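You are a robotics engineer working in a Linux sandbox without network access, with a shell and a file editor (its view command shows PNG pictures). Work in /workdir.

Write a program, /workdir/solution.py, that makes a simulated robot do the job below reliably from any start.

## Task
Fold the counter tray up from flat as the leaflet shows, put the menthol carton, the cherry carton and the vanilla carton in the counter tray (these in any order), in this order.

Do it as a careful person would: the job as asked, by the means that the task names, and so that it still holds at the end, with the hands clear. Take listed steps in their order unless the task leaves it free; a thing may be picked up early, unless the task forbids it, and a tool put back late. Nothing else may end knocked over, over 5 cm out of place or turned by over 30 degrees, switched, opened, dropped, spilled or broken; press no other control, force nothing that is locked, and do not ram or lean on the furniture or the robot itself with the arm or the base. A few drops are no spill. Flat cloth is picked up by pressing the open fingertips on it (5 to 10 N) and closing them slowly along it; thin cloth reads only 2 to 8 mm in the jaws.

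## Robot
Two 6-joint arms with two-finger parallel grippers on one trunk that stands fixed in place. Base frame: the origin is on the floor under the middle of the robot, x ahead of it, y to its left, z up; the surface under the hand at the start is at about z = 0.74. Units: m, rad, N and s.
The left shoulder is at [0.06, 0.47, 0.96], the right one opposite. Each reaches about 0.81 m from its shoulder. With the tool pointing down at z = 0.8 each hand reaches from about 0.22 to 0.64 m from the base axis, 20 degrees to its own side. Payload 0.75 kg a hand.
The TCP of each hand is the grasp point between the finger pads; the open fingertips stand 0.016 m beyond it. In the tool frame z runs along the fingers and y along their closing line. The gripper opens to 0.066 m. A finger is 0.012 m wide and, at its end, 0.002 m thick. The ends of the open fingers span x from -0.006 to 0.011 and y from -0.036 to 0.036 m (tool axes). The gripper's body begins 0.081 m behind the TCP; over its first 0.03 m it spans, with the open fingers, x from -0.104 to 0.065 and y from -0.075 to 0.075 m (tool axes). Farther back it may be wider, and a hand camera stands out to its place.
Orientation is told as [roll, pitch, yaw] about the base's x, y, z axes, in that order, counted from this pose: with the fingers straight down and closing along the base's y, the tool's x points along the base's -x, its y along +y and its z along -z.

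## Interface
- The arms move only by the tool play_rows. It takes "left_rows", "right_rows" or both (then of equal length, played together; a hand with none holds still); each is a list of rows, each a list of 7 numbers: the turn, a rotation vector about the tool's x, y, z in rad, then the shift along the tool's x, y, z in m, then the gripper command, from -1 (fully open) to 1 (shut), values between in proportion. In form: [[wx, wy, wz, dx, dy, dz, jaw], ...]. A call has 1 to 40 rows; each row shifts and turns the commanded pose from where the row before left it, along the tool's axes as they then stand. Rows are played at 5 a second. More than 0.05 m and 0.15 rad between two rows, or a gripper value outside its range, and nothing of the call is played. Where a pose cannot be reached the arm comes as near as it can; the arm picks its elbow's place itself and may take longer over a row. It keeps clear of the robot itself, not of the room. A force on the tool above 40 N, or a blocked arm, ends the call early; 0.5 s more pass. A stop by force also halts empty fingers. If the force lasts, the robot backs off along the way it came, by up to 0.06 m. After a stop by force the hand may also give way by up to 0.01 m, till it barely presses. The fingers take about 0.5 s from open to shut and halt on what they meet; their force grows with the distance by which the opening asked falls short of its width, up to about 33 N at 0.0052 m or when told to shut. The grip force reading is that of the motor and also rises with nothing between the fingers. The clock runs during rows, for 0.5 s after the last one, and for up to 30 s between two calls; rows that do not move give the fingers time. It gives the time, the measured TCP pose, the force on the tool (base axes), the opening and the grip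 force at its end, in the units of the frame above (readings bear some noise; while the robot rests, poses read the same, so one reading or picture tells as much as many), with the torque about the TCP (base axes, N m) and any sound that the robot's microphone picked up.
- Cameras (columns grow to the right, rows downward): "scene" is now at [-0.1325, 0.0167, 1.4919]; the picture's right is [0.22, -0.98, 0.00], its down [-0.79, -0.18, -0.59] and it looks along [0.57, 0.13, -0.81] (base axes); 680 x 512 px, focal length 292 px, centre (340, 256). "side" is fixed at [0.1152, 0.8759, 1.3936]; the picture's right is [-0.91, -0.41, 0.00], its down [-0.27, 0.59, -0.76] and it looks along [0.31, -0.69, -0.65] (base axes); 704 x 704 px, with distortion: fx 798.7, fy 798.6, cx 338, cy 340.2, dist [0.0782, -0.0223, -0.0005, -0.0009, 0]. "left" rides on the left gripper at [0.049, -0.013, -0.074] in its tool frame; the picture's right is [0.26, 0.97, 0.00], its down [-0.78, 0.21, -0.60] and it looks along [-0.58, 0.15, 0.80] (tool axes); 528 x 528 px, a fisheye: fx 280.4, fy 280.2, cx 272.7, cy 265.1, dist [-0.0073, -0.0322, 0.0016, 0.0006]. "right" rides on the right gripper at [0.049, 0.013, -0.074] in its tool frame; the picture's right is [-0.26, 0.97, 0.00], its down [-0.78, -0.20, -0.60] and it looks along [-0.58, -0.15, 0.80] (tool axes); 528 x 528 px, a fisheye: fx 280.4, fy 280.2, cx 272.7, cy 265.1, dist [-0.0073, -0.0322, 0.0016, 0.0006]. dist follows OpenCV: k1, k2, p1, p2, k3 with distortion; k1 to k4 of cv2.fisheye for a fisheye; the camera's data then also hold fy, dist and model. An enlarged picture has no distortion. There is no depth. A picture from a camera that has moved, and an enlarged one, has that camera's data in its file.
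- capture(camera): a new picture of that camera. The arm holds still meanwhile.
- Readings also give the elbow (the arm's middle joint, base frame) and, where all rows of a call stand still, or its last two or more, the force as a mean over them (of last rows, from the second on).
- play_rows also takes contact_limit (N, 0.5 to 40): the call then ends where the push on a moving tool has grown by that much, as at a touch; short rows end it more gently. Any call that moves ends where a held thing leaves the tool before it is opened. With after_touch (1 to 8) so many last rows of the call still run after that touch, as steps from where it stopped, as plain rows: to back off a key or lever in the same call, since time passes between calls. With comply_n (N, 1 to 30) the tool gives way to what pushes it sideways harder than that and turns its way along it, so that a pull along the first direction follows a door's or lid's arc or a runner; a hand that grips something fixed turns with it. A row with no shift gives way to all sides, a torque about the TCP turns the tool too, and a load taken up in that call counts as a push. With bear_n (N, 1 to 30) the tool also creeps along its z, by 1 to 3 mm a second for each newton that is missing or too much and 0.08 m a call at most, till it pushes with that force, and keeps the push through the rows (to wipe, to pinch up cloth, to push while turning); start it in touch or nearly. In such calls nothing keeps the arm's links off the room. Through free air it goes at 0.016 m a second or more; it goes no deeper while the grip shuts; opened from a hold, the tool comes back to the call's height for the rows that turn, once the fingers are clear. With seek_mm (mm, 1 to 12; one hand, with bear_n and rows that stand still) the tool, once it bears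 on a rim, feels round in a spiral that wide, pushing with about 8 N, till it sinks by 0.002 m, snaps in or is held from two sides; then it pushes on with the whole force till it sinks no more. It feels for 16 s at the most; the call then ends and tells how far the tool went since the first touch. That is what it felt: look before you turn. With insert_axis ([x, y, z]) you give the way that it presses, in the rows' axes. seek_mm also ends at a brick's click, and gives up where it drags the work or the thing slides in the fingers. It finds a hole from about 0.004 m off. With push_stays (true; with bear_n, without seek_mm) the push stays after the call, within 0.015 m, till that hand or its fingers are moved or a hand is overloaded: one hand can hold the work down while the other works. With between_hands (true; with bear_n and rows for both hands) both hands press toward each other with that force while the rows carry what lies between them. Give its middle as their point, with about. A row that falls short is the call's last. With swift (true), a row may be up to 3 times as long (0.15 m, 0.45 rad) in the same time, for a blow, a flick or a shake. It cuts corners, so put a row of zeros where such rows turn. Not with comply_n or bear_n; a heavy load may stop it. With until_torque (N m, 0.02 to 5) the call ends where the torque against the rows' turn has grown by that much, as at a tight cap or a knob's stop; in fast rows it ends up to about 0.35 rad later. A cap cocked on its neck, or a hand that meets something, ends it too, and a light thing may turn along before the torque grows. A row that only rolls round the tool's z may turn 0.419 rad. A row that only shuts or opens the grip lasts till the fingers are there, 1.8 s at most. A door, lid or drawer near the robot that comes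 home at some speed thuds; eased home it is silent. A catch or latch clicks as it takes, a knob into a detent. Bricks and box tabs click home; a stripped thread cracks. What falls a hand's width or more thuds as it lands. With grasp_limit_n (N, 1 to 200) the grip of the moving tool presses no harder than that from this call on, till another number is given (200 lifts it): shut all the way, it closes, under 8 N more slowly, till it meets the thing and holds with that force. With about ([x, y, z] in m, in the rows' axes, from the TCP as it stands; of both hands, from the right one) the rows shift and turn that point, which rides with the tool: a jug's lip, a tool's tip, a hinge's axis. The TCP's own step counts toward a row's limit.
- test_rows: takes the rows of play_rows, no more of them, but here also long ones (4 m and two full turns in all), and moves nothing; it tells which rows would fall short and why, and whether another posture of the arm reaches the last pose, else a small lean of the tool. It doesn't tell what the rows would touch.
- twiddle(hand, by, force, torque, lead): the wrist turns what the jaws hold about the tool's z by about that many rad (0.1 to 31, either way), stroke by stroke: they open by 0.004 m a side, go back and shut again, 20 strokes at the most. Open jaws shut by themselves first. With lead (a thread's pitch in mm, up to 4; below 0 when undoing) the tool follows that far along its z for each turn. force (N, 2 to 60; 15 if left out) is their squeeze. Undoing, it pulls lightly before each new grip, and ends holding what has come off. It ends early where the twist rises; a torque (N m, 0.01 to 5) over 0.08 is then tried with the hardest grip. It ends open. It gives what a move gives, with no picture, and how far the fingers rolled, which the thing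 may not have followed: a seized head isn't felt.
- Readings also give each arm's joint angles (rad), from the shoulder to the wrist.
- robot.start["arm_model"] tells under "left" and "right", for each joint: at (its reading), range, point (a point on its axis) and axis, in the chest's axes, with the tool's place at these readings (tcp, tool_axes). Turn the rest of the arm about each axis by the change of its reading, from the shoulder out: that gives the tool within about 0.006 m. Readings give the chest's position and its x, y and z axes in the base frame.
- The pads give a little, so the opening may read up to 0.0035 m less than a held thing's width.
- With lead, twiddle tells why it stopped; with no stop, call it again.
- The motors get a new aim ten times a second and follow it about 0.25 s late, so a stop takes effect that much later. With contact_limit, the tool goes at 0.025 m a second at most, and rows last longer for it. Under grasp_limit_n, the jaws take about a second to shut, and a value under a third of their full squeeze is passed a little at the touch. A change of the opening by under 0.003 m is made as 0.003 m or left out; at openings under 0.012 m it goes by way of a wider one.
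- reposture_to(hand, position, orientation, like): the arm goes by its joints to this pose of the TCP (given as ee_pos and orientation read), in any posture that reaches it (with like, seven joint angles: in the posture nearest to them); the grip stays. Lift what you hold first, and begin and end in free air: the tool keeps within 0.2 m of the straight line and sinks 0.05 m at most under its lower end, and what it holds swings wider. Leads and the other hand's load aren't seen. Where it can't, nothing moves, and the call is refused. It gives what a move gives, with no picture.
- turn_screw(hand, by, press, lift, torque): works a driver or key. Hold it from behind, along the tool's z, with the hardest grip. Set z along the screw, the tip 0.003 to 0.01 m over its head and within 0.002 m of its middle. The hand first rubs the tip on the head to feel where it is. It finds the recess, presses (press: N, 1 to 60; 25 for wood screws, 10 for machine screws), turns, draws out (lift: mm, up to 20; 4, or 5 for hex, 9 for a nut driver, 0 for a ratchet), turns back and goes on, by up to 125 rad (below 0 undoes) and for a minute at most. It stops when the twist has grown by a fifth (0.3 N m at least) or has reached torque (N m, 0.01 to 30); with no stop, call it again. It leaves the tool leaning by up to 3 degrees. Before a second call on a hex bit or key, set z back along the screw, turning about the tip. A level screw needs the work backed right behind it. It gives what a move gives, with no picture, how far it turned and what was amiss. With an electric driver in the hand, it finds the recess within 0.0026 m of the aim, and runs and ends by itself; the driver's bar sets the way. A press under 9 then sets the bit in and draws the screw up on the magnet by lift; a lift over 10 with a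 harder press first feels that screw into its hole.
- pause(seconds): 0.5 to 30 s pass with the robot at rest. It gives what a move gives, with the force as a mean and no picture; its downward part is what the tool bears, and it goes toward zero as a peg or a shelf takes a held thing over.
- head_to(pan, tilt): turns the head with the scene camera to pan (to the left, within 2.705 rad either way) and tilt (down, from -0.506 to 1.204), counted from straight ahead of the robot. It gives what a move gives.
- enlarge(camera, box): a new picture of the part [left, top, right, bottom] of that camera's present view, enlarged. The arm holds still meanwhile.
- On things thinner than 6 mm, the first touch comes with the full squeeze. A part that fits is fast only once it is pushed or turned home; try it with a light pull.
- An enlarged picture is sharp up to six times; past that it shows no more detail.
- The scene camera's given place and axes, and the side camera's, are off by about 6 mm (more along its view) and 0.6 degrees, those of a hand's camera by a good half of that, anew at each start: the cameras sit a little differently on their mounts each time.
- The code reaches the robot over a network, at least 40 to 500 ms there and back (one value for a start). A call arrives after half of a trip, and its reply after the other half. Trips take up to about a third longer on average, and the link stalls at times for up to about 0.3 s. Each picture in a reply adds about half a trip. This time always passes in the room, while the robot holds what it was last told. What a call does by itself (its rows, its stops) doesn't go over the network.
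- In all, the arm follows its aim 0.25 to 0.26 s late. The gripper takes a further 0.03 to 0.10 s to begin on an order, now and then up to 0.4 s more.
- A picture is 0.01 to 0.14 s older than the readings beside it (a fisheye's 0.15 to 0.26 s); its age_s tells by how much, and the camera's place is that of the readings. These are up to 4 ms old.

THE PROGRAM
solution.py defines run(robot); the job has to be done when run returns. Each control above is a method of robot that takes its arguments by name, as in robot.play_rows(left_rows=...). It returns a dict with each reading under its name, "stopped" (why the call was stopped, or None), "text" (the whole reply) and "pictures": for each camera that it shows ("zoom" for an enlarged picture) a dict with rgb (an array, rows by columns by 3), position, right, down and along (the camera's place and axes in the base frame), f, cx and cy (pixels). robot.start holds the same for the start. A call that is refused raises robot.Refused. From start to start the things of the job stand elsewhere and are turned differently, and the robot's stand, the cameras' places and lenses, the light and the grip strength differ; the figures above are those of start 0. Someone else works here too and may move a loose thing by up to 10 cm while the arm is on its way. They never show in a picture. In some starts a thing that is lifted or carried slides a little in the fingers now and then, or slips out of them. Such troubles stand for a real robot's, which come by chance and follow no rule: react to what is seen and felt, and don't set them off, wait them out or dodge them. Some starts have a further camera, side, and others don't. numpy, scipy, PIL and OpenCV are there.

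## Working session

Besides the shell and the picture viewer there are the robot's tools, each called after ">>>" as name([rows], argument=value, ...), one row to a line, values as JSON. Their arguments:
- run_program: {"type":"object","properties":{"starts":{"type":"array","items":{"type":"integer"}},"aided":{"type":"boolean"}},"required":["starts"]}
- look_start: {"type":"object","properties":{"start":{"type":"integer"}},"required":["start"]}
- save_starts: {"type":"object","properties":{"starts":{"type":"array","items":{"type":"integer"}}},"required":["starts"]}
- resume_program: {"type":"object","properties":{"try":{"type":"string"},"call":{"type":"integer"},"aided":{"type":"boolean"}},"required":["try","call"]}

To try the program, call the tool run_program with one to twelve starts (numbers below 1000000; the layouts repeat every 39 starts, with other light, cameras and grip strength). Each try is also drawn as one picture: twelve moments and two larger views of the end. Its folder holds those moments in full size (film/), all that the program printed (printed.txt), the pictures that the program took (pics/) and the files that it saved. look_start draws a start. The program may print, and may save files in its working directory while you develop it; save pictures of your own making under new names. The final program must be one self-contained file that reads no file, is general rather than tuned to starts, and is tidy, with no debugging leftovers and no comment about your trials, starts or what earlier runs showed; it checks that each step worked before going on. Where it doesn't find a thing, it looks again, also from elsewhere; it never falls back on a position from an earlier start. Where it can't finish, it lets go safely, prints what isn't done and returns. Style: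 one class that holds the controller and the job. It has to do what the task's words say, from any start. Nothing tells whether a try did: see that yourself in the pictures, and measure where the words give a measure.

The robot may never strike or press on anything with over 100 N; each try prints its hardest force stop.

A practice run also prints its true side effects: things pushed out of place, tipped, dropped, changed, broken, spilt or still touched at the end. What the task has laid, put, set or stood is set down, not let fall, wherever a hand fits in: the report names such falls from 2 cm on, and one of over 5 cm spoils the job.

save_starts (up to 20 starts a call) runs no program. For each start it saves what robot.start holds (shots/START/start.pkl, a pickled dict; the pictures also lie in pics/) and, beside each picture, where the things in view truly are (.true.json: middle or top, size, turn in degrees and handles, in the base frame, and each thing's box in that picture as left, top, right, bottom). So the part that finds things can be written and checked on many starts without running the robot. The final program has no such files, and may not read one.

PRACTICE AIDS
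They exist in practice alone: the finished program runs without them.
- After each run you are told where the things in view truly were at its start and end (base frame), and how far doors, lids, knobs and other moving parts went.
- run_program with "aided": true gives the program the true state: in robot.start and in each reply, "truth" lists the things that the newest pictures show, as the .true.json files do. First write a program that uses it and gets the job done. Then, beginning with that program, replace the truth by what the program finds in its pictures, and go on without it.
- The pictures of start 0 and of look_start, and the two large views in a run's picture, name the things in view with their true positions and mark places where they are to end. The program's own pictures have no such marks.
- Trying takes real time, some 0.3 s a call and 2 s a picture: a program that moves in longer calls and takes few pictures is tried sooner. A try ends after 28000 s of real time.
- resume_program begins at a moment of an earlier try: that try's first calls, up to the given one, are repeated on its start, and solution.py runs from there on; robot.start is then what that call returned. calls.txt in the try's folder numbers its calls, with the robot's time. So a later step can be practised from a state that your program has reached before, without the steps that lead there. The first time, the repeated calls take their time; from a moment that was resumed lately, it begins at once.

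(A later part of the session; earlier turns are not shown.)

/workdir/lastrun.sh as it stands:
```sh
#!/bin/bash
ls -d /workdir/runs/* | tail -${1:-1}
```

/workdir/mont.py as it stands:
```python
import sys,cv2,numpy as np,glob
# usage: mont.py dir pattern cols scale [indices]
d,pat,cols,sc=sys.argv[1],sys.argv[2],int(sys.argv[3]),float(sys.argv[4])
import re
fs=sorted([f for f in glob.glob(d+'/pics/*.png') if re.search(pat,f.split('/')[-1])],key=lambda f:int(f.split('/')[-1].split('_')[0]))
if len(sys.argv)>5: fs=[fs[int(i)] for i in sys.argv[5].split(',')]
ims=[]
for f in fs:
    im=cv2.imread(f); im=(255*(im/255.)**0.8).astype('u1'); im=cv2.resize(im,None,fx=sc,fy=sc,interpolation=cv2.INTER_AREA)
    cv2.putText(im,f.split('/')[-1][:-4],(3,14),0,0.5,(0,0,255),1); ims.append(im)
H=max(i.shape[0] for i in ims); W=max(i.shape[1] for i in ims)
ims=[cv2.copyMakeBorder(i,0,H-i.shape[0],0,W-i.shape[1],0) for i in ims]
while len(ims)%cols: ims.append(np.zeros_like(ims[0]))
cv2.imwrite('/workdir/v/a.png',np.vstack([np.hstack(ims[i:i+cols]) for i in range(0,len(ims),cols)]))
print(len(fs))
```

>>> resume_program(try="017_start33", call=14, aided=true)

```text
start 33: the program ran to its end; ended at 60 s after 31 calls; force stops 0; side effects: none; picture: runs/042_start33/film.png
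truly, at the start (base frame, m): counter tray middle [0.383, 0.014, 0.741], turned 88.0 degrees; menthol carton middle [0.546, 0.413, 0.762], turned -117.0 degrees; counter tray inside top [0.379, 0.014, 0.743], turned 88.0 degrees; cherry carton middle [0.604, -0.29, 0.762], turned 134.0 degrees; vanilla carton middle [0.396, -0.309, 0.762], turned -142.0 degrees; counter tray right wall top middle [0.388, 0.186, 0.741], turned to 0.0 degrees (shut 90.0, open 0.0); counter tray right outer wall middle [0.387, 0.156, 0.741], turned to 0.0 degrees (shut 90.0, open 0.0); counter tray right inner wall middle [0.389, 0.216, 0.741], turned to 0.0 degrees (shut 90.0, open 0.0); counter tray right back ear middle [0.3, 0.156, 0.741], turned to 0.0 degrees (shut 90.0, open 0.0); counter tray right front ear middle [0.474, 0.151, 0.741], turned to 0.0 degrees (shut 90.0, open 0.0); counter tray back wall middle [0.295, 0.016, 0.741], turned to 0.0 degrees (shut 90.0, open 0.0); counter tray front wall middle [0.472, 0.012, 0.741], turned to 0.0 degrees (shut 90.0, open 0.0); counter tray left inner wall middle [0.378, -0.188, 0.741], turned to 0.0 degrees (shut 90.0, open 0.0); counter tray left wall top middle [0.379, -0.158, 0.741], turned to 0.0 degrees (shut 90.0, open 0.0); counter tray left outer wall middle [0.38, -0.129, 0.741], turned to 0.0 degrees (shut 90.0, open 0.0); counter tray left back ear middle [0.293, -0.123, 0.741], turned to 0.0 degrees (shut 90.0, open 0.0)
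truly, at the end (base frame, m): counter tray middle [0.386, 0.015, 0.741], turned 88.0 degrees; menthol carton middle [0.546, 0.413, 0.762], turned -117.0 degrees; counter tray inside top [0.382, 0.015, 0.743], turned 88.0 degrees; cherry carton middle [0.604, -0.29, 0.762], turned 134.0 degrees; vanilla carton middle [0.396, -0.309, 0.762], turned -142.0 degrees; counter tray back wall middle [0.298, 0.018, 0.742], turned to 1.2 degrees (shut 90.0, open 0.0); counter tray right back ear middle [0.304, 0.157, 0.742], turned to 0.0 degrees (shut 90.0, open 0.0); counter tray left back ear middle [0.295, -0.122, 0.742], turned to -0.0 degrees (shut 90.0, open 0.0); counter tray right front ear middle [0.478, 0.151, 0.742], turned to 0.1 degrees (shut 90.0, open 0.0); counter tray right outer wall middle [0.391, 0.157, 0.742], turned to 0.5 degrees (shut 90.0, open 0.0); counter tray right wall top middle [0.392, 0.187, 0.742], turned to -0.0 degrees (shut 90.0, open 0.0); counter tray right inner wall middle [0.393, 0.216, 0.742], turned to -0.0 degrees (shut 90.0, open 0.0); counter tray left outer wall middle [0.381, -0.128, 0.742], turned to 0.4 degrees (shut 90.0, open 0.0); counter tray front wall middle [0.474, 0.012, 0.741], turned to 0.0 degrees (shut 90.0, open 0.0); counter tray left wall top middle [0.38, -0.158, 0.742], turned to -0.0 degrees (shut 90.0, open 0.0); counter tray left inner wall middle [0.379, -0.187, 0.742], turned to -0.0 degrees (shut 90.0, open 0.0)
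truly, parts that move: counter tray right wall top turns from 90 (shut) to 0 (open) degrees: 0 at the start, 0 to 0 on the way, -0 at the end; counter tray right outer wall turns from 90 (shut) to 0 (open) degrees: 0 at the start, 0 to 0.8 on the way, 0.5 at the end; counter tray right inner wall turns from 90 (shut) to 0 (open) degrees: 0 at the start, 0 to 0 on the way, -0 at the end; counter tray right back ear turns from 90 (shut) to 0 (open) degrees: 0 at the start, 0 to 0 on the way, 0 at the end; counter tray right front ear turns from 90 (shut) to 0 (open) degrees: 0 at the start, 0 to 0.1 on the way, 0.1 at the end; counter tray back wall turns from 90 (shut) to 0 (open) degrees: 0 at the start, 0 to 1.2 on the way, 1.2 at the end; counter tray front wall turns from 90 (shut) to 0 (open) degrees: 0 at the start, 0 to 4.9 on the way, 0 at the end; counter tray left inner wall turns from 90 (shut) to 0 (open) degrees: 0 at the start, 0 to 0 on the way, -0 at the end
```

```bash
cd /workdir; cut -c1-220 $(./lastrun.sh)/log.txt; python3 mont.py $(./lastrun.sh) zoom 3 0.55
```

```text
local right 132 0.04 d [-1.4 -5.1 -2.1] w [-0.29  0.35  0.29] sd [0.6 0.2 0.4 1.7 1.3 0.9]
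side lean left 0
  press t=31.7 | l tip=[ 29.8 -74.3   4.8] e=[-0.1  0.  -0. ] a=0.1 F=[-4.   5.3 13.1] g=0.0 18.1
  press t=32.6 | l tip=[ 29.7 -74.3   4.7] e=[-0.1 -0.1 -0.1] a=0.1 F=[ 1.9 -1.7 21.4] g=0.0 17.1
beside t=34.9 | l tip=[ 29.7 -74.4   4.6] e=[-0.  -0.1 -0.2] a=0.2 F=[ 1.1 -1.1 21.2] g=0.0 17.9 | r tip=[29.7 97.4  6. ] e=[ 0.1 -0.2  4. ] a=0.3 F=[ -7.2 -17.6   8.6] g=46.2 0.1
      [0.384, 0.013, 0.742] yaw 88.0 tilt 0
side lean right 15
push t=36.5 | l tip=[ 29.7 -74.4   4.7] e=[-0.1 -0.2 -0.1] a=0.4 F=[-1.8  7.  19. ] g=0.0 17.7 | r tip=[30.  90.6  7.6] e=[-0.1  0.1  1.1] a=0.4 F=[-10.2  -3.   -4.4] g=47.8 4.0
      [0.384, 0.013, 0.742] yaw 88.0 tilt 0
lift 5 t=37.8 | l tip=[ 29.7 -74.6   4.7] e=[ 0.1 -0.2 -0.1] a=0.5 F=[-2.1  7.2 19. ] g=0.0 17.7 | r tip=[30.1 90.1 20.9] e=[-0.2  0.2 -0.8] a=0.7 F=[-9.1 -1.5 -4.8] g=47.5 3.7
      [0.384, 0.014, 0.746] yaw 88.0 tilt 4 bw=1 fw=4
   >> right hand out of reach, approached as far as the arm can: row 1 (row 1: the arm would meet the other arm; short by 0.005 m and 0.0 rad)
lift 12 t=38.7 | l tip=[ 29.8 -74.6   4.7] e=[ 0.1 -0.1 -0.1] a=0.4 F=[-2.4  7.1 19.8] g=0.0 17.9 | r tip=[30.  89.7 21.3] e=[ -1.8   0.1 -22.5] a=3.8 F=[-8.4  1.9 -5. ] g=47.8 4.0
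      [0.384, 0.014, 0.746] yaw 88.0 tilt 4 bw=1 fw=4
   >> right hand out of reach, approached as far as the arm can: row 1 (row 1: the arm would meet the other arm; short by 0.005 m and 0.017 rad)
lift 20 t=39.6 | l tip=[ 29.8 -74.6   4.7] e=[ 0.1 -0.1 -0.1] a=0.4 F=[-1.8  7.  18.9] g=0.0 18.3 | r tip=[30.3 89.7 22. ] e=[ -5.3   1.1 -47.6] a=10.6 F=[-7.8  0.7 -5.4] g=47.8 3.8
      [0.384, 0.014, 0.746] yaw 88.0 tilt 5 bw=1 fw=5
   >> right hand out of reach, approached as far as the arm can: row 1 (row 1: the arm would meet the other arm; short by 0.003 m and 0.035 rad)
lift 32 t=40.7 | l tip=[ 29.8 -74.6   4.7] e=[ 0.1 -0.1 -0.1] a=0.4 F=[-0.9  6.  20.1] g=0.0 17.8 | r tip=[30.3 89.7 22.7] e=[-26.3   0.6 -68.5] a=21.8 F=[-8.1  0.8 -5.2] g=47.8 4.8
      [0.384, 0.014, 0.747] yaw 88.0 tilt 5 bw=1 fw=5
   >> right hand out of reach, approached as far as the arm can: row 1 (row 1: the arm would meet the other arm; short by 0.005 m and 0.035 rad)
lift 45 t=41.5 | l tip=[ 29.8 -74.7   4.6] e=[ 0.2 -0.1 -0.2] a=0.4 F=[-1.3  5.5 19. ] g=0.0 17.6 | r tip=[30.3 89.6 23.1] e=[-61.9  -3.9 -90.5] a=34.1 F=[-8.3  1.  -4.9] g=47.8 4.4
      [0.384, 0.014, 0.747] yaw 88.0 tilt 5 bw=1 fw=5
MARK lifted 32
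fork t=43.9 | l tip=[ 30.  -74.6   4.7] e=[ 0.2  0.1 -0.1] a=0.4 F=[-0.8  4.8 20.7] g=0.0 18.0 | r tip=[ 12.  110.7  11.5] e=[-66.5 -12.2 -87.9] a=34.3 F=[ 5.1 14.3 -4.7] g=0.0 18.6
      [0.385, 0.014, 0.742] yaw 88.0 tilt 0 bw=1 row=1
holder off t=47.8 | l tip=[147.8 -57.7 185.4] e=[-2.5 -5.1  1.2] a=0.7 F=[ 9.5 -7.1  0. ] g=0.0 17.9 | r tip=[ 11.8 111.4  12.2] e=[-67.2 -12.4 -87.2] a=34.3 F=[ 3.9 10.9 -4.1] g=0.0 19.0
      [0.384, 0.014, 0.741] yaw 88.0 tilt 0 bw=1 row=1
fold (25, 60) t=49.7 | r tip=[ 18.1 143.3  10.2] e=[-77.1  -6.6 -58.1] a=32.9 F=[-0.5 -1.5 -0.1] g=0.0 19.0
      [0.384, 0.014, 0.741] yaw 88.0 tilt 0 bw=1 row=1
   >> right hand out of reach, approached as far as the arm can: row 5 (row 5: the arm would meet the robot's body; short by 0.009 m and 0.052 rad)
fold (0, 75) t=51.3 | r tip=[ 17.9 165.9  -2.2] e=[-93.4  -7.  -22.1] a=27.9 F=[1.6 2.3 6.6] g=0.0 19.2
      [0.384, 0.014, 0.741] yaw 88.0 tilt 0 bw=1 row=1
fold (0, 95) t=53.4 | r tip=[ 13.8 170.3  -7.7] e=[-103.8  -11.2  -30.6] a=29.2 F=[-11.6 -19.4  10.9] g=0.0 18.8
      [0.384, 0.014, 0.741] yaw 88.0 tilt 0 bw=1 row=1
fold (0, 112) t=55.4 | r tip=[ 17.  171.4  -2.7] e=[-110.7   -8.7  -26.3] a=29.0 F=[-17.  -21.6  19. ] g=0.0 18.7
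      [0.386, 0.015, 0.741] yaw 88.0 tilt 0 bw=1
done t=60.0 | r tip=[ 26.2 161.   43.2] e=[-61.6   1.4 -29.7] a=28.7 F=[-0.1 -0.9 -5.2] g=24.0 0.1
      [0.386, 0.015, 0.741] yaw 88.0 tilt 0 bw=1
MARK near 45
6
```

```bash
cd /workdir && ls && wc -l *.py
```

```text
an1.py
an2.py
an3.py
an4.py
an5.py
an6.py
an7.py
cal.pkl
ctl.py
e1.py
e10.py
e11.py
e12.py
e13.py
e14.py
e15.py
e16.py
e17.py
e18.py
e19.py
e2.py
e20.py
e21.py
e22.py
e23.py
e24.py
e25.py
e26.py
e27.py
e28.py
e29.py
e3.py
e4.py
e5.py
e6.py
e7.py
e8.py
e9.py
geo.py
kin.py
lastrun.sh
lay.py
lib0.py
mk.py
mont.py
off.py
ops.py
ortho.py
patch_log.py
pics
poses.pkl
runs
shots
solution.py
start0
summ.py
t1.py
v
vis0.py
    17 an1.py
    38 an2.py
    15 an3.py
    49 an4.py
    45 an5.py
    15 an6.py
     9 an7.py
   195 ctl.py
    24 e1.py
    35 e10.py
    22 e11.py
    21 e12.py
    20 e13.py
    19 e14.py
    20 e15.py
    34 e16.py
    27 e17.py
     7 e18.py
    10 e19.py
    14 e2.py
    22 e20.py
    22 e21.py
    24 e22.py
    14 e23.py
    22 e24.py
     2 e25.py
     6 e26.py
    34 e27.py
    11 e28.py
     2 e29.py
    34 e3.py
    27 e4.py
    36 e5.py
    30 e6.py
    28 e7.py
    13 e8.py
     7 e9.py
    26 geo.py
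    20 kin.py
    12 lay.py
    64 lib0.py
     8 mk.py
    15 mont.py
     3 off.py
   119 ops.py
    12 ortho.py
     3 patch_log.py
   465 solution.py
     9 summ.py
     9 t1.py
    60 vis0.py
  1795 total
```

```bash
cd /workdir && cat lib0.py kin.py vis0.py
```

```text
import numpy as np, time, json, pickle
from scipy.spatial.transform import Rotation as Rot
np.set_printoptions(precision=4, suppress=True, linewidth=200)
R0=np.diag([-1.,1,-1])
def rpy2R(o): return Rot.from_euler('xyz',o).as_matrix()@R0
def R2rpy(R): return Rot.from_matrix(R@R0).as_euler('xyz')
def rv(v): return Rot.from_rotvec(v).as_matrix()
def logR(R): return Rot.from_matrix(R).as_rotvec()
def unit(v): v=np.asarray(v,float); return v/np.linalg.norm(v)
def frame(z,y):
    z=unit(z); y=np.asarray(y,float); y=unit(y-z*(y@z)); return np.column_stack([np.cross(y,z),y,z])
class Bot:
    def __init__(s,robot):
        s.r=robot; s.last=robot.start; s.truth=robot.start.get('truth')
        s.cmd={h:s.pose(h) for h in ('left','right')}
        s.jaw={h:1-2*s.last[h+'_finger_gap']/0.066 for h in s.cmd}
        s.jaw={h:float(np.clip(v,-1,1)) for h,v in s.jaw.items()}
    def pose(s,h): return np.array(s.last[h+'_ee_pos']),rpy2R(s.last[h+'_orientation'])
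    def upd(s,r):
        if 'left_ee_pos' in r: s.last=r
        s.truth=r.get('truth')
        for l in r['text'].split('\n'):
            if not l.startswith(('t:','left_','right_','chest','head pan','left joints allow','right joints allow','taken','stops so far')) and 'times; it has' not in l: print('   >>',l)
        return r
    def show(s,tag,hs=('left','right')):
        o=f'{tag} t={s.last["t"]}'
        for h in hs:
            p,R=s.pose(h); c,C=s.cmd[h]
            o+=f' | {h[0]} p={p} e={np.round((p-c)*1000,1)} a={np.round(np.degrees(logR(R@C.T)),1)} F={s.last[h+"_force"]} g={s.last[h+"_finger_gap"]}'
        print(o)
    def play(s,paths,**kw):
        n=max(len(v) for v in paths.values())
        rows={}
        for h,v in paths.items():
            v=list(v)+[v[-1]]*(n-len(v)); p,R=s.cmd[h]; rr=[]
            for q,Q,j in v:
                rr.append([*map(float,logR(R.T@Q)),*map(float,R.T@(q-p)),float(j)]); p,R=q,Q
            rows[h]=rr; s.cmd[h]=(p,R); s.jaw[h]=v[-1][2]
        for i in range(0,n,40):
            r=s.upd(s.r.play_rows(**{h+'_rows':rr[i:i+40] for h,rr in rows.items()},**kw))
            if r['stopped']: break
        return r
    def line(s,h,p=None,R=None,jaw=None,step=0.03,astep=0.12,n=None,frm=None):
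        p0,Q0=(frm or s.cmd[h])[:2]; p=p0 if p is None else np.asarray(p,float); R=Q0 if R is None else R
        jaw=s.jaw[h] if jaw is None else jaw
        w=logR(Q0.T@R)
        n=n or max(1,int(np.ceil(max(np.linalg.norm(p-p0)/step,np.linalg.norm(w)/astep))))
        return [(p0+(p-p0)*k/n,Q0@rv(w*k/n),jaw) for k in range(1,n+1)]
    def go(s,h,p=None,R=None,jaw=None,step=0.03,astep=0.12,n=None,**kw):
        return s.play({h:s.line(h,p,R,jaw,step,astep,n)},**kw)
    def cap(s,c): return s.upd(s.r.capture(camera=c))['pictures'][c]
    def zoom(s,c,box): return s.upd(s.r.enlarge(camera=c,box=[int(b) for b in box]))['pictures']['zoom']
    def thing(s,n):
        for t in s.truth or []:
            if t['name']==n: return t
    def angles(s):
        t=s.thing('counter tray')
        return ((str(t['centre'])+f" yaw {t['yaw']} tilt {t['tilt']} ") if t else '')+' '.join(''.join(w[0] for w in t['name'].split()[2:])+f"={t['now']:.0f}" for t in sorted(s.truth,key=lambda t:t['name']) if 'now' in t)
    def zoom_at(s,c,p,half):
        pic=s.r.start['pictures'].get(c) if not hasattr(s,'pics') or c not in s.pics else s.pics[c]
        d=np.asarray(p)-pic['position']; z=d@pic['along']
        x=pic['cx']+pic['f']*(d@pic['right'])/z; y=pic['cy']+pic['f']*(d@pic['down'])/z; w=pic['f']*half/z
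        H,W=pic['rgb'].shape[:2]
        return s.zoom(c,[max(0,x-w),max(0,y-w*H/W),min(W,x+w),min(H,y+w*H/W)])
def Rx(a): c,s=np.cos(a),np.sin(a); return np.array([[1,0,0],[0,c,-s],[0,s,c]])
def Ry(a): c,s=np.cos(a),np.sin(a); return np.array([[c,0,s],[0,1,0],[-s,0,c]])
def Rz(a): c,s=np.cos(a),np.sin(a); return np.array([[c,-s,0],[s,c,0],[0,0,1]])
SG={'left':-1,'right':1}
L1=np.hypot(0.3,0.06); A1=np.arctan2(0.06,0.3); L2=0.3; L3=0.2
PERM=np.array([[0,0,1],[0,1,0],[-1,0,0.]])
QLO=np.array([-3.054,-1.815,0.035,-3.054,-1.83,-3.054]); QHI=np.array([3.054,1.2217,3.107,3.054,2.199,3.054])
def shoulder(h): return np.array([0.06,-0.47*SG[h],0.96])
def fk(h,q):
    s=SG[h]; A=Rz(s*q[0]); e=shoulder(h)+A@Ry(q[1]+A1)@[0,0,L1]; F=A@Ry(q[1]+q[2]-np.pi/2); w=e+F[:,0]*L2
    R=F@Rx(s*q[3])@Ry(q[4])@Rx(s*q[5])@PERM
    return w+L3*R[:,2],R,e,w
def ik(h,p,R):
    s=SG[h]; w=p-L3*R[:,2]-shoulder(h); az=np.arctan2(w[1],w[0]); r=np.hypot(w[0],w[1]); d=np.hypot(r,w[2])
    if d>L1+L2-1e-4: return None
    el=np.arctan2(w[2],r); q2=np.pi/2-el-np.arccos((L1**2+d*d-L2**2)/(2*L1*d))-A1
    pit=-el+np.arccos((L2**2+d*d-L1**2)/(2*L2*d))
    G=(Rz(az)@Ry(pit)).T@R@PERM.T
    return np.array([s*az,q2,pit-q2+np.pi/2,s*np.arctan2(G[1,0],-G[2,0]),np.arccos(np.clip(G[0,0],-1,1)),s*np.arctan2(G[0,1],G[0,2])])
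def q6(q7): return np.delete(np.array(q7),2)
import cv2
from scipy import ndimage as ndi
def cam_of(pic):
    return np.array(pic['position'],float), Rot.from_matrix(np.column_stack([pic['right'],pic['down'],pic['along']])).as_matrix()
def proj(pic,X):
    """camera-frame points to pixels"""
    f=pic['f']; fy=pic.get('fy',f); m=pic.get('model')
    if m=='fisheye':
        r=np.hypot(X[:,0],X[:,1])+1e-12; th=np.arctan2(r,X[:,2]); k=pic['dist']; t2=th*th
        s=th*(1+t2*(k[0]+t2*(k[1]+t2*(k[2]+t2*k[3]))))/r
        x,y=X[:,0]*s,X[:,1]*s
    else:
        x,y=X[:,0]/X[:,2],X[:,1]/X[:,2]
        if m=='radial':
            k=pic['dist']; r2=x*x+y*y; s=1+k[0]*r2+k[1]*r2*r2+k[4]*r2**3
            x,y=x*s+2*k[2]*x*y+k[3]*(r2+2*x*x),y*s+k[2]*(r2+2*y*y)+2*k[3]*x*y
    return np.column_stack([pic['cx']+f*x,pic['cy']+fy*y])
QUAD=np.array([(0,115),(112.45,115),(112.45,113),(144,111),(168.9,97.3),(168.9,68.3),(168.9,59.3),(226,56.3),(226,0)])/1000
SLOT=np.array([(106.2,19.8),(106.2,45.4),(110.8,45.4),(110.8,19.8),(106.2,19.8)])/1000
def outline(step=0.004):
    P=[];N=[]
    for poly,sg in ((QUAD,1),(SLOT,-1)):
        for a,b in zip(poly[:-1],poly[1:]):
            L=np.linalg.norm(b-a); n=int(L/step)
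            d=(b-a)/L
            for k in range(n):
                p=a+(b-a)*(k+0.5)/n
                if p[0]>0.225 and 0.018<p[1]<0.047: continue
                for su in(1,-1):
                    for sv in(1,-1):
                        P.append([su*p[0],sv*p[1],0.003]); N.append([-su*d[1]*sg,sv*d[0]*sg,0])
    return np.array(P),np.array(N)
def samp(im,uv): return ndi.map_coordinates(im,[uv[...,1],uv[...,0]],order=1,mode='constant',cval=np.nan)
def fit_flat(pic,c,Rc,ranges=(30,20,12,8,5,4,3,3),dbg=None):
    """camera pose (c,Rc) in the tray frame"""
    rgb=pic['rgb'].astype('f4'); T=cv2.GaussianBlur(rgb[...,1]-rgb[...,0],(0,0),0.8); L=cv2.GaussianBlur(rgb.mean(2),(0,0),0.8)
    P,N=outline()
    lvl=np.percentile(T[T>15],50) if (T>15).sum()>100 else 30; tab=np.percentile(L,80)
    for rg in ranges:
        X=(P-c)@Rc; uv=proj(pic,X); tn=np.cross(N,[0,0,1]); t=proj(pic,(P+tn*1e-3-c)@Rc)-uv; t/=np.linalg.norm(t,axis=1)[:,None]
        n=np.column_stack([t[:,1],-t[:,0]]); n*=np.sign(((proj(pic,(P+N*1e-3-c)@Rc)-uv)*n).sum(1))[:,None]
        s=np.arange(-rg-4,rg+4.1,0.5); S=uv[:,None]+s[None,:,None]*n[:,None]
        a=samp(T,S); l=samp(L,S)
        g=np.nan_to_num(a[:,6:-10]-a[:,10:-6]); ok=(a[:,:-16]>0.5*lvl)&(np.maximum(l[:,16:],l[:,13:-3])>0.6*tab)
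        g=g*ok; ss=s[8:-8]
        k=np.argmax(g*(1-0.3*np.abs(ss)/rg),1); i=np.arange(len(k)); good=(g[i,k]>0.35*lvl)&(k>0)&(k<len(ss)-1)&(X[:,2]>0.25*np.linalg.norm(X,axis=1))
        km=np.clip(k,2,len(ss)-3); ww=np.stack([g[i,km+d] for d in range(-2,3)],1); ww=np.maximum(ww-0.6*ww.max(1,keepdims=True),0)+1e-9
        off=ss[km]+0.5*(ww*np.arange(-2,3)).sum(1)/ww.sum(1)
        tgt=uv+off[:,None]*n
        for it in range(3):
            res=lambda d:((proj(pic,(P[good]-c-d[:3])@(rv(d[3:])@Rc))-tgt[good])*n[good]).sum(1)
            r=res(np.zeros(6)); J=np.column_stack([(res(np.eye(6)[j]*1e-5)-r)/1e-5 for j in range(6)])
            sc=max(0.5,rg/5); w=1/(1+(r/sc)**2)
            H=J.T@(J*w[:,None])/sc**2+np.diag([1/0.01**2]*3+[1/0.05**2]*3)
            d=-np.linalg.solve(H,J.T@(w*r)/sc**2); c=c+d[:3]; Rc=rv(d[3:])@Rc
    if dbg is not None:
        im=pic['rgb'][...,::-1].copy()
        for p,g_ in zip(proj(pic,(P-c)@Rc),good): cv2.circle(im,tuple(np.round(p).astype(int).tolist()),1,(0,0,255) if g_ else (255,0,0),-1)
        dbg.append(im)
    return c,Rc,int((np.abs(r)<1.2).sum()),float(np.median(np.abs(r))),np.sqrt(np.diag(np.linalg.inv(H)))
```

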